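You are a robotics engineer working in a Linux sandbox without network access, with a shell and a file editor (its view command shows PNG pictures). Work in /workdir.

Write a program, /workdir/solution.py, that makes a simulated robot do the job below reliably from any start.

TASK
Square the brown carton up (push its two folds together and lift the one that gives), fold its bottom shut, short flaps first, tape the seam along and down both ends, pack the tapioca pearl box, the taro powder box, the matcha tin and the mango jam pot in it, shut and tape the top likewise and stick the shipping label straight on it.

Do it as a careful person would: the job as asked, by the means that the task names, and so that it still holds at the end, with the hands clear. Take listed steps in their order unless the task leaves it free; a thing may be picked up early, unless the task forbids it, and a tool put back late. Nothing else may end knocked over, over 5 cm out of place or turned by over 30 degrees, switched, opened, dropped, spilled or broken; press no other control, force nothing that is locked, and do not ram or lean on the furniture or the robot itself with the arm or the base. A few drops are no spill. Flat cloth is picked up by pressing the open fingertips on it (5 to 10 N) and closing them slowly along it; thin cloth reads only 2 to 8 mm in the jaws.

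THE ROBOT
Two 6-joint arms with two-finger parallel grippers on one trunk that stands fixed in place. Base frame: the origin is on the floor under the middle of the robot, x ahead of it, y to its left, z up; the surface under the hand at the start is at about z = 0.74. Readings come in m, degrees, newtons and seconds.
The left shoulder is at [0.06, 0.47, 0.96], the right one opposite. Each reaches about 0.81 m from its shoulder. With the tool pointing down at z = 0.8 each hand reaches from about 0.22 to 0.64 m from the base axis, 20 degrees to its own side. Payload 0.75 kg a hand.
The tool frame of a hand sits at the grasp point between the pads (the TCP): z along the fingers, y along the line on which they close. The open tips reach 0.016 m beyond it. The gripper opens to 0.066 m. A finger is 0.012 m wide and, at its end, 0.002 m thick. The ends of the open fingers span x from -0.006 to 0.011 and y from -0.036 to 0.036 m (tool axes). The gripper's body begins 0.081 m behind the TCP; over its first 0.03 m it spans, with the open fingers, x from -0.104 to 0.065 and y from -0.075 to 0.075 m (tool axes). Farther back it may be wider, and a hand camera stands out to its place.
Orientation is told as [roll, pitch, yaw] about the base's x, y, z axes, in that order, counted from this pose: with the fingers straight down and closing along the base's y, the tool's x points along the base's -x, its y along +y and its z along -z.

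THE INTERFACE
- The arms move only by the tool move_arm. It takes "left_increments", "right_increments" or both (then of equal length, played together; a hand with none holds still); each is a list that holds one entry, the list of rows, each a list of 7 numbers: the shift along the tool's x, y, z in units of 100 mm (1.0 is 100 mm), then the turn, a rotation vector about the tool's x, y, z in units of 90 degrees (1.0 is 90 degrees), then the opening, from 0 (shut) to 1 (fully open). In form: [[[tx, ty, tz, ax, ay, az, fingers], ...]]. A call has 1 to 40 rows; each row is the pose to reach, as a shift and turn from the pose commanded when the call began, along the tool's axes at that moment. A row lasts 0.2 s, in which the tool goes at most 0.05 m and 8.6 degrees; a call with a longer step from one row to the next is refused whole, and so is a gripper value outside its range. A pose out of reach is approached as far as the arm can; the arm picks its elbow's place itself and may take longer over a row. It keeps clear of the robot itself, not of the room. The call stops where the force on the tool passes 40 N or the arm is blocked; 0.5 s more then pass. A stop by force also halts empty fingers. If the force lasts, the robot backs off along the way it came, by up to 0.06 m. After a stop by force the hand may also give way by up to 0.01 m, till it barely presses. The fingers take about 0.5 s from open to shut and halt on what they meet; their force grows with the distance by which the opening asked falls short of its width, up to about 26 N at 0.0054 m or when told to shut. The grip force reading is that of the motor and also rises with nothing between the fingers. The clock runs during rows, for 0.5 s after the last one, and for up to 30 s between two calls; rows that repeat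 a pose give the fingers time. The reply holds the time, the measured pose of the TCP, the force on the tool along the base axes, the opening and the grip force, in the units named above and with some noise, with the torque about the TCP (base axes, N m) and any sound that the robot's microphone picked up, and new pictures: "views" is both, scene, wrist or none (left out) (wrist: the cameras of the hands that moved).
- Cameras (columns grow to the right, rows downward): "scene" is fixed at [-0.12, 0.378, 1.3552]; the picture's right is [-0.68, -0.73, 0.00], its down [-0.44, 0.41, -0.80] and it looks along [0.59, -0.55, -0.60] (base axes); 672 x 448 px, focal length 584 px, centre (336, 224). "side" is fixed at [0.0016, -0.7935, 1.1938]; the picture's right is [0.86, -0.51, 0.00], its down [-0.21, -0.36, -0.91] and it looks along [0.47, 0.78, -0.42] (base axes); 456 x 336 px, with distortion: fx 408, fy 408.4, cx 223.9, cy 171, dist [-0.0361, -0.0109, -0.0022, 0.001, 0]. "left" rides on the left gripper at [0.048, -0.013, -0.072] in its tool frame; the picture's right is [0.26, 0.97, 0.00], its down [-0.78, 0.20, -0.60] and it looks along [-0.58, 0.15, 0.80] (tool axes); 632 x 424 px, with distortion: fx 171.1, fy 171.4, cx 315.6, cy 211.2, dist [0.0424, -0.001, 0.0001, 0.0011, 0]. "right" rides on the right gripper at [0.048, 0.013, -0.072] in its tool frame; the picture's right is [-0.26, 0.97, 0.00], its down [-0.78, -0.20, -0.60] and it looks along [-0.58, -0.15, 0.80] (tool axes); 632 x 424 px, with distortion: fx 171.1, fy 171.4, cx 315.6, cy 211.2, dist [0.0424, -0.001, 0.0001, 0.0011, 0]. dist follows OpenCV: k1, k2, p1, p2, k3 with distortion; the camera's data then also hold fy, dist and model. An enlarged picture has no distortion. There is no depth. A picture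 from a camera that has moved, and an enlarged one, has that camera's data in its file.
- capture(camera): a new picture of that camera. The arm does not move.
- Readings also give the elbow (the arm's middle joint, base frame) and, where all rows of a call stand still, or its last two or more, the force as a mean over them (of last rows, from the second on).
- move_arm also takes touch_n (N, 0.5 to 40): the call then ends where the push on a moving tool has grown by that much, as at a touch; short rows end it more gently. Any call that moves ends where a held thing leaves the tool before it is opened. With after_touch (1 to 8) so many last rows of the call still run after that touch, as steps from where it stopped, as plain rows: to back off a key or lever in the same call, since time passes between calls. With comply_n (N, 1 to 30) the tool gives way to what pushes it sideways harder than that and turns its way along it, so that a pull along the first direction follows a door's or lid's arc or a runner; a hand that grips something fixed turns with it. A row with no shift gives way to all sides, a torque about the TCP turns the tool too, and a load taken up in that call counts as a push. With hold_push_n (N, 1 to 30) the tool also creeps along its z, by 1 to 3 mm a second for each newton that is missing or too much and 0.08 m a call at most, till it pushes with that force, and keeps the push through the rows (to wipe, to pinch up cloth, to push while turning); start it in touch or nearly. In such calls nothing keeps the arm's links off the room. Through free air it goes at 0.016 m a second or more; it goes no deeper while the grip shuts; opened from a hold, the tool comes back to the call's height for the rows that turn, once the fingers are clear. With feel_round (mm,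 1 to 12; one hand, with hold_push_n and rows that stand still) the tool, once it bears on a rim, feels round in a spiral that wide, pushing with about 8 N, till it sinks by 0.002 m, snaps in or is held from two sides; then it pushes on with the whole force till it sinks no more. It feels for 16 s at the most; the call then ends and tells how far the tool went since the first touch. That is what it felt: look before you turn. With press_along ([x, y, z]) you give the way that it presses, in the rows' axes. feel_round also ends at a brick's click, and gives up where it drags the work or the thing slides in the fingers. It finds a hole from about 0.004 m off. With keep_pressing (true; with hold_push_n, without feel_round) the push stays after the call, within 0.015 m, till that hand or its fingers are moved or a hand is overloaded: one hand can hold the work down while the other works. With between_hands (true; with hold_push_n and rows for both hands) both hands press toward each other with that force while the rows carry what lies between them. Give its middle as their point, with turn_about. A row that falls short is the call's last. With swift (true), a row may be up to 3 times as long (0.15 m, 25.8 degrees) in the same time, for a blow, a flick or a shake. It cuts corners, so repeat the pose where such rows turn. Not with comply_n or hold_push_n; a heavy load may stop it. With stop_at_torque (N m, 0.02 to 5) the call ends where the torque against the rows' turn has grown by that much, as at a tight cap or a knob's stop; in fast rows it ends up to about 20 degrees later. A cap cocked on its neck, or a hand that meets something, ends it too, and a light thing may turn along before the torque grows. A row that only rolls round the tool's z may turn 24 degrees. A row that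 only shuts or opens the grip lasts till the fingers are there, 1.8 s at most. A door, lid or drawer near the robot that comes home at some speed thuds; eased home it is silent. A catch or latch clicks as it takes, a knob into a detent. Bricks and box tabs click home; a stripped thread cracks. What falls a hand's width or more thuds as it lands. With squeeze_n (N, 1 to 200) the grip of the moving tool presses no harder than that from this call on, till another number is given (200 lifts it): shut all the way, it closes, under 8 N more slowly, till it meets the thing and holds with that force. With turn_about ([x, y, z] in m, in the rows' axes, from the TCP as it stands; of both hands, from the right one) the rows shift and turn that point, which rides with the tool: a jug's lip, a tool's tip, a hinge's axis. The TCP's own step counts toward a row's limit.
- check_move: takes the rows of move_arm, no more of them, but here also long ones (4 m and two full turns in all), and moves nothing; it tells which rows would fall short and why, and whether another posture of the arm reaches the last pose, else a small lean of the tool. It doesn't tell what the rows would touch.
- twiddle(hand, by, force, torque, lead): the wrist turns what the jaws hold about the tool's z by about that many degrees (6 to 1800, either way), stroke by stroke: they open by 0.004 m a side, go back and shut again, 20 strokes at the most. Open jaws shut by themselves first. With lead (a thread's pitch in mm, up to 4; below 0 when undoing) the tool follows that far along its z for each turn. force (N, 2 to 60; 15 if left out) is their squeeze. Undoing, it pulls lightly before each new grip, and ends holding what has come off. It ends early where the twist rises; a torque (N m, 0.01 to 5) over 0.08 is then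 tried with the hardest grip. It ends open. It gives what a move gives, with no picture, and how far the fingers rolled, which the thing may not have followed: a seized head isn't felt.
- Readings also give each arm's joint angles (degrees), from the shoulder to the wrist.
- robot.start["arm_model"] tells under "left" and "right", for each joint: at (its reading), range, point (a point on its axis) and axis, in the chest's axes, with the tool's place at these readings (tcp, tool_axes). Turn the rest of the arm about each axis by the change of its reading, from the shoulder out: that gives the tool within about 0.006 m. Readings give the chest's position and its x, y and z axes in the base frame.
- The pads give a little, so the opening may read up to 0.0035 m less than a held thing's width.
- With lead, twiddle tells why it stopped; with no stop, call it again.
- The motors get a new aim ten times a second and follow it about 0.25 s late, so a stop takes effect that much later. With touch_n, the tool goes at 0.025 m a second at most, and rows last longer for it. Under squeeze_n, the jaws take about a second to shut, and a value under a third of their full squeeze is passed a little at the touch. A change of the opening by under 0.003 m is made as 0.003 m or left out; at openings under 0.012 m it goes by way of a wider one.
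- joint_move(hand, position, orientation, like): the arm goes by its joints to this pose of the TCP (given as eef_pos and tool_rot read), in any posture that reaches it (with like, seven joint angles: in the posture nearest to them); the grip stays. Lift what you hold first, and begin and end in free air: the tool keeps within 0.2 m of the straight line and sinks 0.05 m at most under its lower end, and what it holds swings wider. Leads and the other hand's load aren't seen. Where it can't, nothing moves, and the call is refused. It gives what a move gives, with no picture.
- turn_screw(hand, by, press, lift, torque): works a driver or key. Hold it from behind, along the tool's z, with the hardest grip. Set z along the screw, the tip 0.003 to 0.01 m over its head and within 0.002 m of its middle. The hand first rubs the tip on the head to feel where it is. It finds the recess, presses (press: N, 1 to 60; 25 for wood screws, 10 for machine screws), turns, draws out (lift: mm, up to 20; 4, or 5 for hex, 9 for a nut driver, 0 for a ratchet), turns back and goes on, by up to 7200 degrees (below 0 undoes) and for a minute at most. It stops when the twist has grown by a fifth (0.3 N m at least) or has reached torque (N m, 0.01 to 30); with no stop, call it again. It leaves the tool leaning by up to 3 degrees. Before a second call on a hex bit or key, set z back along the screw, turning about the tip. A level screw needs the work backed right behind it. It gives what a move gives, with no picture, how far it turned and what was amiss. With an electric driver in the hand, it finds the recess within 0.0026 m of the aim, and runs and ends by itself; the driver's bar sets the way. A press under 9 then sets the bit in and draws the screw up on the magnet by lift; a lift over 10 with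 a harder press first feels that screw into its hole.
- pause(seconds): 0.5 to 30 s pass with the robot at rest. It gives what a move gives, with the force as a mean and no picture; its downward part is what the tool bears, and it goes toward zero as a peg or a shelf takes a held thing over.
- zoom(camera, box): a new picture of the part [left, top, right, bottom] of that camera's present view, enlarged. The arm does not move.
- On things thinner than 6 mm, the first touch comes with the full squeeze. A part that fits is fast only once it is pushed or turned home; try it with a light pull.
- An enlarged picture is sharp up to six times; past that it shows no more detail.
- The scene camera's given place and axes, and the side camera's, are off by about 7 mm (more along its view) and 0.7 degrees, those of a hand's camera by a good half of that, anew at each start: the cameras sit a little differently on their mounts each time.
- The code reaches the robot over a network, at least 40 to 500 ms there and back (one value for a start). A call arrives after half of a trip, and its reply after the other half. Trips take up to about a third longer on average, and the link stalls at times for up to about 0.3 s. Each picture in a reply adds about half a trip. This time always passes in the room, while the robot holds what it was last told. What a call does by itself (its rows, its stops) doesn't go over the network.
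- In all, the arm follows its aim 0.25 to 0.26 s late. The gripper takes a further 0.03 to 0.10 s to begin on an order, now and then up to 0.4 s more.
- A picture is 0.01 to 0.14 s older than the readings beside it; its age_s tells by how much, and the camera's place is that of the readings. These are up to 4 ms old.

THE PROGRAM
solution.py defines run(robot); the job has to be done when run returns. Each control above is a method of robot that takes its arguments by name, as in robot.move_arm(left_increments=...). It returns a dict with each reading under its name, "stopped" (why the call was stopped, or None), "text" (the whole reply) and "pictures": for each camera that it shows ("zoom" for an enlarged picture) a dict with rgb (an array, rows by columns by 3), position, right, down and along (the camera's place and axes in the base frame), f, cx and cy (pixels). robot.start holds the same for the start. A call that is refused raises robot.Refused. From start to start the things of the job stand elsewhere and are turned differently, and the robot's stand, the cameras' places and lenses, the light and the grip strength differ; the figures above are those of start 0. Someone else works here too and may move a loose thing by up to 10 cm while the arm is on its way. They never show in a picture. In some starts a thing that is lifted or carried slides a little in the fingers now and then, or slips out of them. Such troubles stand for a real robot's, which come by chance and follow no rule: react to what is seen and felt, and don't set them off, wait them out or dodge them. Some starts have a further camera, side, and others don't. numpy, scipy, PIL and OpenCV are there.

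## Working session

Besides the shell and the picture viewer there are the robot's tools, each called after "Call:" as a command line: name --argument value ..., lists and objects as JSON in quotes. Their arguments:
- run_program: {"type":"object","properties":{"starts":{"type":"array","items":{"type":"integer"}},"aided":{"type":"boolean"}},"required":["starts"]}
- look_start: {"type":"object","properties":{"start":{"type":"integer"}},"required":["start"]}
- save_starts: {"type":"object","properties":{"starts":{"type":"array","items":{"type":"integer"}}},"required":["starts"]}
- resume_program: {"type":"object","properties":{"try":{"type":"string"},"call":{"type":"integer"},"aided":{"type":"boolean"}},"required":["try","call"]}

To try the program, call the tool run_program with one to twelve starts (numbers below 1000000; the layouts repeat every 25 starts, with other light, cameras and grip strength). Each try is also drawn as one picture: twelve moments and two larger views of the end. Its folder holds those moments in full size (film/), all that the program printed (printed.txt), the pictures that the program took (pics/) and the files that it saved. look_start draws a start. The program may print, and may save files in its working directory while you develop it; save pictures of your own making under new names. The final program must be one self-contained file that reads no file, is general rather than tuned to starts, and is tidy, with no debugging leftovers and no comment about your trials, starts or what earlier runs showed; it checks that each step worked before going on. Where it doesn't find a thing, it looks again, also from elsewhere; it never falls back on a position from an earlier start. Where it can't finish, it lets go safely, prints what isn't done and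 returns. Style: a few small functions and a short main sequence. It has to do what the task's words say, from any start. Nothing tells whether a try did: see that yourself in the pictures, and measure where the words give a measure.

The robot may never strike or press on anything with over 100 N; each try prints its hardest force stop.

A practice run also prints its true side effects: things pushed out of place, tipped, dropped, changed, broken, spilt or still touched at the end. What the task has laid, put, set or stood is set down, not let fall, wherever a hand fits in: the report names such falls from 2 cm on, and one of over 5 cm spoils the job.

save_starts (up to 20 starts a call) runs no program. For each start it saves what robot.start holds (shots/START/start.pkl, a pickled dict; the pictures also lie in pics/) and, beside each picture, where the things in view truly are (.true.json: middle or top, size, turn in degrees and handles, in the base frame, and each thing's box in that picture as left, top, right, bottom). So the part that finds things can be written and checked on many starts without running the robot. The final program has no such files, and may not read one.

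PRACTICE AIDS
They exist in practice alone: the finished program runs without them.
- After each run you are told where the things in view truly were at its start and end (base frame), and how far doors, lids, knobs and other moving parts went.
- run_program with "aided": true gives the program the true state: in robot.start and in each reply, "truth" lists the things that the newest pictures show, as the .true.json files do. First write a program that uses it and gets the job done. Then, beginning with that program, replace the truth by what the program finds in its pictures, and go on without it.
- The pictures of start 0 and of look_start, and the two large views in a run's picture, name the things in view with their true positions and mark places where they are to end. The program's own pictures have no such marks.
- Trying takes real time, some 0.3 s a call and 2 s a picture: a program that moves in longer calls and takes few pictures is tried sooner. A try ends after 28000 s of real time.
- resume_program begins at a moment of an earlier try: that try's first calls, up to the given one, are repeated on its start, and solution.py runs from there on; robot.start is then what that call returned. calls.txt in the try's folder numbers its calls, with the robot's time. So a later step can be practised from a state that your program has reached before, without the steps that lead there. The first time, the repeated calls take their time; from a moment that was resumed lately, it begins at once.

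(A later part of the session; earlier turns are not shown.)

```bash
cd /workdir && cat src/b_camera.py src/c_model.py
```

```text
# ---------------------------------------------------------------- cameras

PIXEL = 1 / 171                         # radians
CELL = 0.004
AREA = (0.16, 0.76), (-0.82, 0.5)       # the part of the table on which things may be
ARM_ERRORS = {'base': vec(5, 2.5, 2.5), 'offset': vec(1, 0.5, 0.5, 3, 2, 3), 'mount': vec(3, 3, 4, 0.4, 0.4, 0.4)}
COLOURS = {                             # log red/green, log blue/green and log green, against the table's
    'black': ((0.11, 0.1, -1.6), (0.15, 0.15, 0.35)),
    'table': ((0, 0, -0.15), (0.05, 0.055, 0.45)),
    'card': ((0.33, -0.21, -0.3), (0.06, 0.07, 0.55)),
    'slate': ((0.07, 0.17, -0.7), (0.05, 0.06, 0.3)),
    'white': ((0.13, 0.09, 0.3), (0.045, 0.05, 0.4)),
    'cream': ((0.17, -0.01, 0.3), (0.045, 0.045, 0.45)),
    'purple': ((0.22, 0.33, 0), (0.08, 0.09, 0.6)),
    'green': ((-0.18, -0.5, -0.5), (0.12, 0.2, 0.6)),
    'orange': ((0.53, -0.7, -0.3), (0.09, 0.25, 0.6)),
    'red': ((1.1, 0.03, -0.9), (0.25, 0.15, 0.6)),
}


def project(cam, points):
    d = np.asarray(points) - cam['position']
    depth = np.maximum(d @ cam['along'], 1e-3)
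    x, y = d @ cam['right'] / depth, d @ cam['down'] / depth
    if 'dist' in cam:
        k1, k2, p1, p2, _ = cam['dist']
        r2 = np.minimum(x * x + y * y, 8)
        scale = 1 + k1 * r2 + k2 * r2 * r2
        x, y = (x * scale + 2 * p1 * x * y + p2 * (r2 + 2 * x * x),
                y * scale + p1 * (r2 + 2 * y * y) + 2 * p2 * x * y)
    return np.stack([cam['f'] * x + cam['cx'], cam.get('fy', cam['f']) * y + cam['cy']], -1)


class View:
    """A picture from a hand's camera, with each pixel sorted by its colour."""

    def __init__(self, arm, picture):
        self.arm, self.q, self.cam = arm, arm.q, dict(picture)
        pos, rot = chain(arm.side, arm.q)[2:]
        self.seat = rot.T @ (picture['position'] - pos)
        self.seat_axes = rot.T @ np.column_stack([picture[key] for key in ('right', 'down', 'along')])
        self.locate()
        self.rgb = picture['rgb'].astype(np.float32)
        r, g, b = np.log(cv2.GaussianBlur(self.rgb, (0, 0), 0.7) + 3).transpose(2, 0, 1)
        self.tones = np.dstack([r - g, b - g, g])
        if arm.table is None:
            tones = self.sample(self.tones, grid((0.27, 0.6), (-0.55, 0.3), TABLE)).reshape(-1, 3)
            tones = tones[tones[:, 2] > np.log(60)]
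            green = tones[:, 0] + tones[:, 1] / 2
            arm.table = np.median(tones[green < np.percentile(green, 35)], axis=0)
        self.tones -= arm.table
        misfit = [np.square((self.tones - np.float32(mean)) / np.float32(spread)) @ np.ones(3, np.float32)
                  for mean, spread in COLOURS.values()]
        self.colours = np.argmin(misfit, axis=0).astype(np.uint8)
        self.colours[np.min(misfit, axis=0) > 16] = len(COLOURS)

    def locate(self):
        pos, rot = self.arm.tool_at(self.q + self.arm.offset)
        self.eye = pos + rot @ (self.seat + self.arm.mount[:3] / 1000)
        self.axes = rot @ rotmat(np.radians(self.arm.mount[3:])) @ self.seat_axes
        self.cam.update(zip(('position', 'right', 'down', 'along'), (self.eye, *self.axes.T)))

    def sample(self, image, points, how=cv2.INTER_NEAREST):
        """The image at these points (rows by columns by 3). What is out of sight is black, like the robot."""
        return cv2.remap(image, project(self.cam, points).astype(np.float32), None, how)

    def weight(self, points):
        """Near views count for more."""
        return (0.4 / np.maximum(0.2, np.linalg.norm(points - self.eye, axis=-1))) ** 4


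def palette(names):
    return np.array([name in names.split() for name in [*COLOURS, 'other']])


def grid(xs, ys, z):
    return np.dstack(np.broadcast_arrays(np.arange(*xs, CELL)[:, None], np.arange(*ys, CELL), z))


def hits(eye, points, boxes):
    """For the rays from the eye through the points, whether they meet each of the boxes."""
    centres, axes, halves = boxes
    start = np.einsum('kj,kji->ki', eye - centres, axes)
    way = np.tensordot(points - eye, axes, (-1, 1)) + 1e-12
    middle, half = -start / way, halves / np.abs(way)
    return (middle + half).min(-1) > np.maximum((middle - half).max(-1), 0)


class Model:
    """What a thing looks like. build(numbers) gives its parts: boxes, their colours and the colours round them.
    The numbers are millimetres and degrees; spread tells how far off they may be."""

    def __init__(self, build, numbers, spread, spacing=0.012):
        self.build, self.numbers, self.spread = build, np.array(numbers, float), np.array(spread, float)
        parts = build(self.numbers)
        self.owner = np.repeat(range(len(parts)), [len(part[0]) for part in parts])
        self.inside, self.outside = (np.array([palette(part[k]) for part in parts]) for k in (1, 2))
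        counts = (2 * self.boxes(self.numbers)[2] / spacing + 0.5).astype(int)
        self.marks = np.array([(k, axis, *np.roll(((2 * t + 1) / count - 1, u, v), axis))
                               for (k, axis), count in np.ndenumerate(counts)
                               for t in range(count) for u in (-1, 1) for v in (-1, 1)])
        self.box, self.axis = self.marks[:, :2].T.astype(int)
        self.part = self.owner[self.box]

    def boxes(self, numbers):
        return [np.array(column) for column in zip(*(b for part in self.build(numbers) for b in part[0]))]

    def edges(self, numbers):
        """Marks on the boxes' edges, and the edges' directions."""
        centres, axes, halves = (column[self.box] for column in self.boxes(numbers))
        return (centres + np.einsum('kij,kj->ki', axes, halves * self.marks[:, 2:]),
                axes[np.arange(len(axes)), :, self.axis])


def seek(views, model, yaws):
    """Try the model at every place on the table and keep the one at which its rims show their colours best."""
    here = np.r_[0, 0, 0, model.numbers[3:]]
    (points, ways), (centres, axes, halves) = model.edges(here), model.boxes(here)
    out = np.cross(ways, Z)
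    out *= np.sign(((points - centres[model.box]) * out).sum(1))[:, None]
    covered = np.abs(np.einsum('pkj,kji->pki', (points + 0.004 * out)[:, None] - centres, axes)) < halves + 1e-4
    rim = (np.abs(ways[:, 2]) < 0.4) & ~(covered.all(2) & (model.owner == model.part[:, None])).any(1)
    levels = np.round(points[:, 2] / 0.008)
    layers = []
    for part, height in set(zip(model.part[rim], levels[rim])):
        own = rim & (model.part == part) & (levels == height)
        cells = grid(*AREA, points[own, 2].mean())
        seen = np.array([view.sample(view.colours, cells) for view in views])
        weights = (seen > 0) * np.array([view.weight(cells) for view in views])
        for colours, shift in ((model.inside[part], -0.003), (model.outside[part], 0.005)):
            share = (colours[seen] * weights).sum(0) / (weights.sum(0) + 0.5)
            layers.append((share.astype(np.float32), (points + shift * out)[own],
                           own.sum() / (rim & (model.part == part)).sum(), part * 2 + (shift > 0)))
    best, size = (-1,), int(np.linalg.norm(points[:, :2], axis=1).max() / CELL) + 4
    for yaw in yaws:
        totals = np.zeros((2 * len(model.inside), *share.shape))
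        for share, spots, weight, k in layers:
            kernel = np.zeros((2 * size + 1,) * 2, np.float32)
            taps = np.round(turn(Z, yaw)[:2] @ spots.T / CELL).astype(int) + size
            np.add.at(kernel, tuple(taps), weight / len(spots))
            totals[k] += cv2.filter2D(share, -1, kernel, borderType=cv2.BORDER_CONSTANT)
        merit = np.exp(np.log(totals + 0.05).mean(0))
        best = max(best, (merit.max(), *grid(*AREA, 0)[np.unravel_index(merit.argmax(), merit.shape)][:2] * 1000, yaw))
    model.numbers[:3] = best[1:]
    return best[0]


def outline(view, model, reach):
    """Seek the model's outline within so many pixels. Gives the marks found, for each the plane through the
    eye in which it was seen, and how many marks were in sight."""
    boxes, (points, ways) = model.boxes(model.numbers), model.edges(model.numbers)
    rays = points - view.eye
    across = np.cross(rays, ways)
    across *= PIXEL * np.linalg.norm(rays, axis=1)[:, None] / np.linalg.norm(across, axis=1)[:, None]
    across *= np.sign(((points - boxes[0][model.box]) * across).sum(1))[:, None]
    marks = np.arange(len(points))
    for shift in (0.05, 1.5, 3, -1.5):
        met = hits(view.eye, (points + shift * across)[marks], boxes) & (model.owner == model.part[marks, None])
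        marks = marks[met.any(1) == (shift < 0)]
    if not len(marks):
        return marks, np.zeros((0, 3)), 0
    steps = np.arange(-reach - 3, reach + 3.1, 0.5)
    line = points[marks, None] + across[marks, None] * steps[:, None]
    seen = view.sample(view.colours, line)
    inner, outer = (uniform_filter1d(colours[model.part[marks, None], seen] * 1.0, 4)
                    for colours in (model.inside, model.outside))
    merit = inner[:, 2:-10] * outer[:, 11:-1]
    rows, k = np.arange(len(marks)), np.argmax(gaussian_filter1d(merit, 1) - 0.3 * np.abs(steps[6:-6]) / reach, 1)
    rgb = view.sample(view.rgb, line, cv2.INTER_LINEAR)[rows[:, None], k[:, None] + np.arange(13)]
    start, end = rgb[:, :3].mean(1, keepdims=True), rgb[:, -3:].mean(1, keepdims=True)
    contrast = start - end              # mostly one of hue, since a thing's rim is often shaded
    contrast -= 0.9 * start * (contrast * start).sum(2, keepdims=True) / ((start ** 2).sum(2, keepdims=True) + 1)
    share = np.clip(((rgb - end) * contrast).sum(2) / (((start - end) * contrast).sum(2) + 1), -0.2, 1.2)
    shift = steps[k + 6] + (share[:, 2:-2].sum(1) - 4.5) / 2
    planes = np.cross(rays[marks] + across[marks] * shift[:, None], ways[marks]) @ view.axes
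    good = merit[rows, k] > 0.5
    return marks[good], planes[good] / np.linalg.norm(planes[good], axis=1)[:, None], (good | (seen > 0).all(1)).sum()


def fit(views, model, reaches=(8, 4, 2, 2), arms=()):
    """Bring the model's outline onto the pictures; the errors of these arms are found along with it.
    Notes the share of the outline that agrees within a pixel or a millimetre, and the doubt left in each number."""
    owners = [(model, 'numbers', model.numbers, model.spread)]
    owners += [(arm, key, 0 * spread, spread) for arm in arms for key, spread in ARM_ERRORS.items()]
    guess, spread = (np.concatenate([owner[k] for owner in owners]) for k in (2, 3))

    def misfit(x):
        for (owner, key, *_), part in zip(owners, np.split(x, np.cumsum([len(o[2]) for o in owners]))):
            setattr(owner, key, part)
        for view in views if arms else ():
            view.locate()
        points = model.edges(model.numbers)[0]
        rays = np.vstack([(points[m] - view.eye) @ view.axes for view, m in zip(views, marks)])
        return (rays * np.vstack(planes)).sum(1) / np.linalg.norm(rays, axis=1) / PIXEL

    x = np.concatenate([getattr(owner, key) for owner, key, *_ in owners])
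    for reach in reaches:
        marks, planes, counts = zip(*(outline(view, model, reach) for view in views))
        slopes = np.array([misfit(x + 0.01 * step) for step in np.eye(len(x))])
        errors = misfit(x)
        slopes, change = (slopes - errors).T / 0.01, np.zeros(len(x))
        for scale in np.geomspace(reach, reach / 5, 8):
            weighted = slopes.T / (1 + ((errors + slopes @ change) / scale) ** 2) / (reach / 2) ** 2
            doubt = np.linalg.inv(weighted @ slopes + np.diag(spread ** -2.0))
            change = doubt @ ((guess - x) / spread ** 2 - weighted @ errors)
        x = x + change
        errors = np.split(np.abs(misfit(x)), np.cumsum([len(m) for m in marks])[:-1])
    model.found = marks, planes
    middle = model.boxes(model.numbers)[0].mean(0)
    agree = [(own < max(1, 0.001 / PIXEL / np.linalg.norm(middle - view.eye))).sum()
             for own, view in zip(errors, views)]
    weights = np.array([view.weight(middle) for view in views])
    model.share = weights @ agree / (weights @ counts + 1)
    model.doubt = np.sqrt(np.diag(doubt))[:len(model.numbers)]


# ---------------------------------------------------------------- the things

LENGTH, WIDTH, HEIGHT, FLAP, CARD = 0.24, 0.17, 0.1, 0.0865, 0.0035
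BOXES = {'tapioca pearl box': ('cream white', 0.095, 0.052, 0.04), 'taro powder box': ('purple', 0.085, 0.05, 0.036)}
POTS = {'matcha tin': ('green', 0.054, 0.054, 0.041), 'mango jam pot': ('orange', 0.054, 0.054, 0.041)}
GOODS = BOXES | POTS
STRAIGHT, SHORT_FOLDED = (0, 0, 0, 0), (82, 0, 82, 0)       # the bends of the far, left, near and right flap
AJAR, SHUT = (88, 50, 88, 50), (90, 90, 90, 90)
STANCES = {                             # the carton's axes, the height of its middle, and its lower flaps
    'lying': (np.column_stack([-Y, Z, -X]), CARD, STRAIGHT),
    'on its flaps': (np.eye(3), 0.137, STRAIGHT),
    'on its end': (turn(Y, -90), 0.1235, SHUT),
    'upright': (np.eye(3), 0.054, SHUT),
}


class Place:
    """A level frame. Poses in it are given by the fingertips."""

    def __init__(self, centre, yaw):
        self.centre, self.yaw, self.axes = np.array(centre, float), yaw, turn(Z, yaw)

    def at(self, *point):
        return self.centre + self.axes @ point

    def shifted(self, *point):
        return Place(self.at(*point), self.yaw)

    def toward(self, other, share):
        return Place(self.centre + (other.centre - self.centre) * share, self.yaw + (other.yaw - self.yaw) * share)

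    def near(self, other, metres, degrees):
        return np.linalg.norm(self.centre - other.centre) < metres and abs(self.yaw - other.yaw) < degrees

    def pose(self, tips, rot, grip=None):
        return self.at(*(tips - TIP * rot[:, 2])), self.axes @ rot, grip

    def numbers(self):
        return np.r_[self.centre[:2] * 1000, self.yaw]


def spot(numbers):
    """The place on the table that a model's first three numbers tell."""
    return Place((numbers[0] / 1000, numbers[1] / 1000, TABLE), numbers[2])


def placed(boxes, origin, axes):
    return [(origin + axes @ centre, axes @ own, half) for centre, own, half in boxes]


def carton_boxes(stance, place, angle, top, bottom):
    """Walls and flaps. The place of a lying carton is the middle of the long wall on which it lies."""
    boxes, short = [], level(angle)
    walls = [(X * LENGTH, short, WIDTH), (short * WIDTH, -X, LENGTH),
             (-X * LENGTH, -short, WIDTH), (-short * WIDTH, X, LENGTH)]
    for k, (across, along, length) in enumerate(walls):
        out = vec(along[1], -along[0], 0)
        middle, hinge = (across + CARD * out) / 2, HEIGHT / 2 + (0.0005 if k % 2 else -0.003)
        boxes.append(box(middle, np.column_stack([along, out, Z]), (length, CARD, 2 * hinge)))
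        for side, bend in ((1, top[k]), (-1, bottom[k])):
            axes = turn(along, -side * bend) @ np.column_stack([along, out, side * Z])
            boxes.append(box(middle + side * hinge * Z + axes[:, 2] * FLAP / 2, axes, (length - 0.004, CARD, FLAP)))
    axes, height, _ = STANCES[stance]
    middle = height * Z + (stance == 'lying') * axes @ short * WIDTH / 2
    return placed(boxes, place.at(*middle), place.axes @ axes)


def carton_model(stance, place, angle=90, top=STRAIGHT):
    """Its numbers are the place, the angle of the corners and the bends of the upper and lower flaps."""
    def build(n):
        return [(carton_boxes(stance, spot(n), n[3], n[4:8], n[8:]), 'card', 'table white cream slate purple green')]
    return Model(build, (*place.numbers(), angle, *top, *STANCES[stance][2]), (20, 20, 10, 10, *[5] * 4, *[2] * 4))


def flat_model(place):
    return Model(lambda n: [(carton_boxes('lying', spot(n), 2, STRAIGHT, STRAIGHT), 'card', 'table')],
                 place.numbers(), (50, 50, 20))


def disc(centre, radius, thickness, count=8):
    size = 2 * radius * 0.995, 2 * radius * np.tan(np.pi / count / 2), thickness
    return [box(centre, turn(Z, a), size) for a in np.arange(count) * 180 / count]


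def block(size, colours, middle=(0, 0)):
    return [box((*middle, size[2] / 2), np.eye(3), size)], colours, 'table card'


def lies(name, colour, length, width, height):
    """The ways in which one of the goods may lie, each a quarter turn from the last: its size, parts and yaws."""
    def slices(size, tip, *spans):
        return [b for low, high, radius in spans for b in
                placed(disc(((low + high - height) / 2 * Z), radius, high - low), size[2] / 2 * Z, turn(Y, tip))]

    upright, tipped = (length, width, height), (height, width, length)
    if name in BOXES:
        return {name + how: (size, [block(size, colour)], range(0, 180, 6)) for how, size in
                (('', upright), (' on its end', tipped), (' on its side', (length, height, width)))}
    foot, jar = (0.0005, 0.004, 0.0253), (0.0005, 0.029, 0.0253)
    lid, sticker = (0.029, 0.041, 0.0266), (0.0406, 0.041, 0.0205)
    plain, whole = (colour, 'table card white cream'), (colour + ' white cream', 'table card')
    return {name + how: (size, [(slices(size, tip, *spans), *colours) for colours, *spans in parts], yaws)
            for how, size, tip, yaws, *parts in
            (('', upright, 0, [0], (plain, lid), (('white cream', colour), sticker)),
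             (' on its side', tipped, -90, range(-180, 180, 10), (whole, jar, lid), (plain, lid)),
             (' on its lid', upright, 180, [0], (whole, jar, lid), (plain, foot)))}


HANDLE = [box((0, 0, 0), np.eye(3), (0.127, 0.0195, 0.0325))]      # the parts of the tape gun
ROLL, HUB = disc((0.1245, 0.0265, 0), 0.0528, 0.053, 12), disc((0.1245, 0.0265, 0.026), 0.0377, 0.0004, 12)
PLATE = [box((x, y, -0.029), turn(Z, yaw), (length, width, 0.002)) for x, y, yaw, length, width in
         ((0.103, 0.017, 0, 0.102, 0.05), (0.123, -0.002, -5.4, 0.137, 0.036), (0.183, -0.003, -42, 0.1, 0.028))]


def gun(origin, rise, roll, *parts):
    axes = turn(Y, -rise) @ turn(X, roll)
    return [(placed(boxes, vec(*origin), axes), *colours)
            for boxes, *colours in ((HANDLE, 'red', 'table card white'), *parts)], range(-180, 180, 4)


GUN_LIES = {                            # the ways in which it may lie
    'tape gun': gun((0, 0, 0.029), 0, 0, (ROLL, 'orange', 'table card white'), (HUB, 'red', 'orange')),
    'upturned gun': gun((0.075, 0, 0.022), 3, 180, (ROLL + PLATE, 'orange white slate', 'table card'),
                        (PLATE, 'white slate', 'table orange red')),
    'gun on edge': gun((0.05, 0, 0.034), 21.3, -90,
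                       (disc((0.1245, 0.0265, 0), 0.0528, 0.049, 12), 'orange card', 'table white slate')),
}
LIES = {name: lies(name, *GOODS[name]) for name in GOODS}
SIZES = {lie: size for name in GOODS for lie, (size, *_) in LIES[name].items()}
LOOKS = {                               # each thing's parts, and the yaws at which to seek it
    **{lie: looks for name in GOODS for lie, (_, *looks) in LIES[name].items()},
    'label': ([([box((0, 0, 0.075), np.eye(3), (0.114, 0.076, 0.0004))], 'white cream', 'slate black table'),
               block((0.118, 0.12, 0.074), 'slate', (0.026, 0))], range(-60, 61, 6)),
    **GUN_LIES,
}


def is_round(name):
    return len(LOOKS[name][1]) == 1


def thing_model(name, place):
    def build(numbers):
        at = spot(numbers)
        return [(placed(boxes, at.centre + (place.centre[2] - TABLE) * Z, at.axes), *colours)
                for boxes, *colours in LOOKS[name][0]]
    return Model(build, place.numbers(), (20, 20, 0.1 if is_round(name) else 20), 0.008)


def solid(name, place):
    """The boxes that a thing fills."""
    if name == 'tape gun':
        boxes = [*LOOKS[name][0][0][0], *disc((0.1245, 0.0265, 0.029), 0.053, 0.058, 4),
                 box((0.195, -0.018, 0.029), np.eye(3), (0.095, 0.06, 0.058))]
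    elif is_round(name):
        boxes = disc((0, 0, 0.0205), 0.027, 0.041, 4)
    else:
        boxes = [b for part in LOOKS[name][0] for b in part[0]]
    return placed(boxes, place.centre, place.axes)
```

```bash
cd /workdir && cat src/c_search.py src/f_goods.py
```

```text
# ---------------------------------------------------------------- finding the things

LOOKOUTS = {                            # position, and azimuth, lean and roll; a hand waits at its first one
    'left': [((0.36, 0.24, 1.06), (-45, 15, 0)), ((0.3, 0.2, 1.0), (60, 35, 180)),
             ((0.48, 0.12, 1.0), (-60, 35, 180)), ((0.5, 0.31, 1.04), (-90, 65, -130)),
             ((0.44, 0.01, 0.93), (-110, 20, 40)), ((0.28, -0.1, 1.0), (-10, 65, -170)),
             ((0.27, -0.09, 0.97), (-40, 50, -50)), ((0.28, -0.11, 1.02), (-120, 55, -170))],
    'right': [((0.36, -0.42, 1.06), (30, 15, 0)), ((0.36, -0.62, 1.04), (0, -5, 0)),
              ((0.52, -0.66, 1.04), (0, 10, 0)), ((0.52, -0.46, 1.04), (0, 10, 0)),
              ((0.33, -0.55, 1.0), (90, 60, 50)), ((0.32, -0.12, 0.95), (-40, 70, 120)),
              ((0.39, -0.23, 0.94), (-50, 45, -160)), ((0.29, 0.05, 0.93), (120, 5, 180)),
              ((0.51, -0.37, 0.95), (70, 60, -160))],
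}


def park(rig, *arms):
    for arm in arms:
        pos, angles = LOOKOUTS[arm.side][0]
        rig.travel(arm, vec(*pos), tool(*angles))


def look(rig, arm):
    rig.call('pause', seconds=0.5)
    return View(arm, rig.call('capture', camera=arm.side)['pictures'][arm.side])


def tour(rig, arms):
    """Views from those of their lookouts to which the arms can get."""
    for arm in arms:
        for pos, angles in LOOKOUTS[arm.side]:
            room = Room(FIXTURES + rig.boxes(), rig.other(arm).balls())
            if room.clearance(arm.balls(arm.joints_for(vec(*pos), tool(*angles)))) > 0.02:
                rig.travel(arm, vec(*pos), tool(*angles))
                yield look(rig, arm)
        park(rig, arm)


def spotted(views, model, yaws):
    """Fit the model where it is expected, or else wherever it is on the table."""
    expected = model.numbers
    for anywhere in (False, True):
        model.numbers = expected.copy()
        if anywhere:
            seek(views, model, yaws)
        fit(views, model, (16, 8, 4, 2, 2))
        if model.share > 0.42 and model.doubt[:2].max() < 2:
            return True
    model.numbers = expected
    return False


def agrees(rig, model, share=0.6, arms=None):
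    """Whether the hands see the model from where they are."""
    fit([look(rig, arm) for arm in arms or rig.arms], model, (24, 12, 6, 3, 2))
    rig.note('agrees', model)
    return model.share > share


def find(rig, name, model, yaws, views, arms):
    """Look from elsewhere too, till the model fits."""
    views, more = list(views), tour(rig, arms)
    while not spotted(views, model, yaws):
        views.append(next(more, None))
        if views[-1] is None:
            raise Failed(f'the {name} is not to be seen')
    rig.places[name] = spot(model.numbers)
    return rig.places[name]


def locate(rig, name, views):
    """Find one of the rigid things."""
    model = thing_model(name, rig.places.get(name, spot((0, 0, 0))))
    place = find(rig, name, model, LOOKS[name][1], views, {view.arm: None for view in views})
    rig.things[name] = solid(name, place)
    return place


def confirm(rig, arm, name):
    """A last look from close by, before the hand goes for a thing."""
    before, aim = rig.places[name], arm.aim
    if not locate(rig, name, [look(rig, arm)]).near(before, 0.015, 12):
        raise Failed(f'the {name} is not where it was')
    if arm.aim is not aim:
        rig.travel(arm, *aim)
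    return rig.places[name]


def find_carton(rig, model, arms):
    """Find the carton, which is expected to be like the model. Gives its place."""
    rig.things['carton'] = model.build(model.numbers)[0][0]
    park(rig, *arms)
    yaws = model.numbers[2] + np.arange(-45, 46, 3)
    place = find(rig, 'carton', model, yaws, [look(rig, arm) for arm in arms], arms)
    rig.things['carton'] = model.build(model.numbers)[0][0]
    return place


def inside(points, boxes, reach):
    """Whether the points lie over or under any of the boxes, or within reach of that."""
    return np.any([(np.abs((points + (centre - points)[..., 2:] * Z - centre) @ axes) < half + reach).all(-1)
                   for centre, axes, half in boxes], axis=0)


def map_table(rig, views):
    """How far it is from each spot to the table's edge or to a thing that stays where it is."""
    cells = grid(*AREA, TABLE)
    free = np.any([palette('table')[view.sample(view.colours, cells)] for view in views], axis=0)
    free = binary_opening(free, iterations=2) | inside(cells, rig.things['carton'], 0.012)
    free = binary_closing(free | inside(cells, rig.boxes('carton', 'label'), 0.03), iterations=2)
    free &= ~inside(cells, rig.things['label'], 0)
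    rig.spare = CELL * distance_transform_edt(free)


def spare(rig, points):
    return map_coordinates(rig.spare, ((np.array(points)[:, :2] - np.array(AREA)[:, 0]) / CELL).T, order=1).min()


def survey(rig):
    """Learn the arms' errors from the outline of the flat carton, then find everything."""
    rig.things = {'unknown': [box((0.5, 0, TABLE), np.eye(3), (1, 1.4, 0.17)),
                              box((0.85, -0.1, 0.9), np.eye(3), (0.44, 0.9, 0.5))]}
    for _ in range(3):
        park(rig, *rig.arms)
        views, flat = list(tour(rig, rig.arms)), flat_model(spot((0, 0, 0)))
        seek(views, flat, range(-60, 61, 3))
        fit(views, flat, (24, 12, 6, 3, 2, 2), rig.arms)
        rig.note('flat', flat)
        if flat.share > 0.75:
            break
    else:
        raise Failed('the flat carton is not to be seen')
    for arm in rig.arms:
        arm.aim_q, arm.aim = arm.q + arm.offset, arm.pose()
    rig.things['carton'], rig.places['carton'] = flat.build(flat.numbers)[0][0], spot(flat.numbers)
    for name in (*GOODS, 'label', 'tape gun'):
        locate(rig, name, views)
    del rig.things['unknown']
    rig.places['home of the gun'] = rig.places['tape gun']
    map_table(rig, views)


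def forget(rig, names):
    rig.things = {name: boxes for name, boxes in rig.things.items() if name not in names}


def look_round(rig, arms):
    """Find the loose things on the table anew, each in the way of lying that fits it best."""
    views = list(tour(rig, arms))
    for ways, least in [(GUN_LIES, 0.42)] + [(LIES[name], 0.55) for name in GOODS if name not in rig.packed]:
        for name in ways:
            model = thing_model(name, rig.places.get(name, spot((0, 0, 0))))
            if least < 0.7 and spotted(views, model, LOOKS[name][1]) and model.share > least:
                rig.note('round', name, model)
                least, rig.places[name] = model.share, spot(model.numbers)
                forget(rig, ways)
                rig.things[name] = solid(name, rig.places[name])


# ---------------------------------------------------------------- the goods

BITE = 0.007                            # from the top of a thing down to the grasp point
PACKING = 15, 180                       # the lean and roll with which a hand fits into the carton
STYLES = list(product((0, 15, 30, 38, 45, 52), (0, 180), (0, 0.025, -0.025), (0, 13, -13, 21, -21)))
SLOTS = (1, 1), (1, -1), (-1, 1), (-1, -1)      # far or near, left or right
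ASIDE = range(260, 501, 40), range(100, 381, 40), range(-90, 90, 30)        # x, y and yaw of spots out of the way
HANDY = range(280, 461, 20), range(-60, 61, 15), range(0, 61, 15)           # and of spots that both hands reach
ANYWHERE = range(280, 481, 50), range(-40, 361, 50), range(0, 360, 30)


def hold(name, place, spin, lean, roll, off_middle=0, swing=0, tip=0):
    """The pose of a hand that holds one of the goods across its width, and has tipped it forward by that much.
    What has fallen over is held near an upper edge. Lean, roll, off_middle and swing are the style of a grip."""
    half, axes = vec(*SIZES[name]) / 2, place.axes @ turn(Z, spin) @ turn(Y, tip)
    point = vec(off_middle, 0, half[2] - BITE) if name in GOODS else (np.maximum(half, 0.027) - 0.022) * (Z - X)
    pos = place.at(0, 0, half[0 if tip else 2]) + axes @ (point - 0.011 * np.sin(np.radians(swing)) * Y)
    return pos, axes @ turn(X, swing) @ tool(0, lean, roll)


def bulk(name, place):
    """One of the goods as balls."""
    half = vec(*SIZES[name]) / 2
    return np.array([(*place.at(*(half * Z + end * np.maximum(half - 0.026, 0))), 0.033) for end in (-1, 1)])


def free_spots(rig, name, xs, ys, yaws, merit=1.0):
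    """(merit, place) for the places at which the thing has room."""
    room, places = Room(rig.boxes(name)), [spot(n) for n in product(xs, ys, [0] if is_round(name) else yaws)]
    gaps = [min(room.clearance(bulk(name, place)), spare(rig, bulk(name, place)) - 0.025) for place in places]
    return [(min(merit, gap / 0.025), place) for gap, place in zip(gaps, places) if gap > 0]


def best_grip(rig, arm, name, place, style):
    """(ease, grip) for the best of the grips of this style."""
    def ease(grip):
        pos, rot = hold(name, place, *grip)
        return rig.ease(arm, [(pos + up * Z, rot) for up in (0, 0.025, 0.048, 0.07)], name), grip

    spins = range(0, 360, 15) if is_round(name) else (0, 180) if ' box' in name else (0,)
    return max(ease((spin, *style)) for spin in spins)


def plan_carry(rig, name, spots, tip):
    """The best arm, grip, spot and grip at that spot, for bringing a thing to one of the spots."""
    styles = [style for style in STYLES if style[0] >= 0.4 * tip and (name in BOXES or not style[2])]
    takes = [(*best_grip(rig, arm, name, rig.places[name], style), arm) for arm in rig.arms for style in styles]
    takes = [(take * (1 - abs(grip[3]) / 0.035) * (1 - abs(grip[4]) / 30), grip, arm)
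             for take, grip, arm in takes if take > 0]
    best, plan = 0, None
    for take, grip, arm in sorted(takes, key=lambda take: 0.002 * take[1][1] - take[0]):
        for merit, place in sorted(spots, key=lambda spot: -spot[0]):
            if take * merit > 1.1 * best:
                leave, last_grip = best_grip(rig, arm, name, place, (*grip[1:4], 0, tip))
                if take * min(merit, leave) > best:
                    best, plan = take * min(merit, leave), (arm, grip, place, last_grip)
    if not plan:
        raise Failed(f'the {name} is out of reach')
    return plan


def shut_on(rig, arm, name, width):
    if arm.trail() > 0.01:
        raise Failed(f'something is in the way of the hand at the {name}')
    rig.go(arm, grip=0)
    if abs(arm.width - width) > 0.006:
        raise Failed(f'the {name} is not in the fingers')


def pick(rig, arm, name, grip):
    park(rig, rig.other(arm))
    pos, rot = hold(name, rig.places[name], *grip)
    rig.travel(arm, pos + 0.07 * Z, rot, 1)
    place = confirm(rig, arm, name)
    pos, rot = hold(name, place, *grip)
    rig.go(arm, pos + 0.05 * Z, rot)
    rig.go(arm, pos, step=0.012)
    shut_on(rig, arm, name, SIZES[name][1])
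    del rig.things[name]
    arm.load = [(*rot.T @ (ball[:3] - pos), ball[3]) for ball in bulk(name, place)]
    arm.weight, arm.source = (1.3, np.zeros(3)), (pos, rot)
    rig.go(arm, pos + 0.07 * Z)


def put(rig, arm, pos, rot, way=(0.07 * Z,)):
    """Come down by way of these offsets, let go and go back."""
    rig.travel(arm, pos + way[0], rot)
    rig.move({arm: [(pos + offset, rot, None) for offset in (*way[1:], 0.015 * Z)]}, step=0.012)
    arm.unload()
    rig.go(arm, pos, step=0.005)
    rig.go(arm, grip=1)
    rig.move({arm: [(pos + offset, rot, None) for offset in way[::-1]]}, step=0.02)


def shift(rig, name, spots, then=None):
    """Bring a thing to one of the spots; a quarter turn on the way makes it lie as `then`."""
    arm, grip, place, last_grip = plan_carry(rig, name, spots, 90 if then else 0)
    rig.note('plan', name, arm.side, grip, place.numbers(), last_grip)
    pick(rig, arm, name, grip)
    put(rig, arm, *hold(name, place, *last_grip))
    then = then or name
    rig.places[then] = Place(place.centre, place.yaw + last_grip[0] + 90 * (SIZES[then][1] != SIZES[name][1]))
    locate(rig, then, [look(rig, arm)])


def bring_in_reach(rig, name, arms, style, area, least):
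    """Shift a thing, unless one of these arms can take it in this style where it is."""
    def ease(place):
        return max(best_grip(rig, arm, name, place, style)[0] for arm in arms)

    if ease(rig.places[name]) < least:
        shift(rig, name, [(min(merit, ease(place)), place) for merit, place in free_spots(rig, name, *area)])


def set_upright(rig, name):
    """If it has fallen over, turn it back by quarter turns."""
    for lie, then in pairwise(reversed(LIES[name])):
        if lie in rig.things:
            bring_in_reach(rig, lie, rig.arms, (52, 0), ANYWHERE, 0.9)
            shift(rig, lie, free_spots(rig, lie, *ANYWHERE), then)


def clear_way(rig, zone):
    """Move the goods that are in the zone aside, if need be from hand to hand by way of the table."""
    for name in GOODS:
        set_upright(rig, name)
    for _ in range(10):
        blocking = [name for name in GOODS if Room(zone).clearance(bulk(name, rig.places[name])) < 0]
        if not blocking:
            return
        name = max(blocking, key=lambda name: rig.places[name].centre[1])
        shift(rig, name, free_spots(rig, name, *ASIDE) + free_spots(rig, name, *HANDY, 0.2))
    raise Failed('there is no room for the carton')


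def fetch(rig, name):
    """Take one of the goods with the right hand's packing grip."""
    set_upright(rig, name)
    bring_in_reach(rig, name, [rig.right], PACKING, HANDY, 0.4)
    ease, grip = best_grip(rig, rig.right, name, rig.places[name], PACKING)
    if ease < 0:
        raise Failed(f'the {name} is out of reach')
    pick(rig, rig.right, name, grip)


def slot_place(carton, end, side):
    return carton.shifted(0.055 * end, 0.036 * side, 2 * CARD)


def slot_poses(name, carton, end, side):
    """The hand is nearly as wide as the carton: it swings its fingers aside and threads in end by end.
    Gives its last pose and the offsets on the way there."""
    _, width, height = SIZES[name]
    swing = turn(X, 15 * side)
    pos = vec(end * 0.055, side * 0.012, 2 * CARD) + swing @ vec(0, side * width / 2, height - BITE)
    way = [carton.axes @ vec(0, side * out, up) for out, up in
           ((0.002, 0.21), (0.002, 0.08), (-0.009, 0.068), (-0.009, 0.04), (0, 0.03))]
    return carton.at(*pos), carton.axes @ swing @ tool(90 - 90 * end, *PACKING), way


def within(carton, place):
    return (np.abs(carton.axes.T @ (place.centre - carton.centre))[:2] < (LENGTH / 2, WIDTH / 2)).all()


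def seen_inside(rig, name, carton, end, side):
    """Look into the carton, from both its ends if need be."""
    views = []
    for over, ways in ((end, [name]), (-end, LIES[name])):
        pos, rot, way = slot_poses(name, carton, over, side)
        rig.travel(rig.right, pos + way[0], rot, 1)
        views.append(look(rig, rig.right))
        for lie in ways:
            model = thing_model(lie, slot_place(carton, end, side))
            if spotted(views, model, LOOKS[lie][1]) and within(carton, spot(model.numbers)):
                rig.note('inside', lie, model)
                rig.places[name] = spot(model.numbers)
                return True
    return False


def pack(rig, name):
    """Set one of the goods in the first free quarter of the carton, unless it has slipped in already."""
    carton = find_carton(rig, carton_model('upright', rig.places['carton']), rig.arms)
    taken = Room(FIXTURES[1:] + [b for other in rig.packed for b in solid(other, rig.places[other])])
    slot = max(SLOTS, key=lambda slot: min(-0.003, taken.clearance(bulk(name, slot_place(carton, *slot)))))
    if any(lie in rig.things and not within(carton, rig.places[lie]) for lie in LIES[name]):
        fetch(rig, name)
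        put(rig, rig.right, *slot_poses(name, carton, *slot))
    forget(rig, LIES[name])
    if not seen_inside(rig, name, carton, *slot):
        raise Failed(f'the {name} is not in the carton')
    rig.packed.append(name)
```

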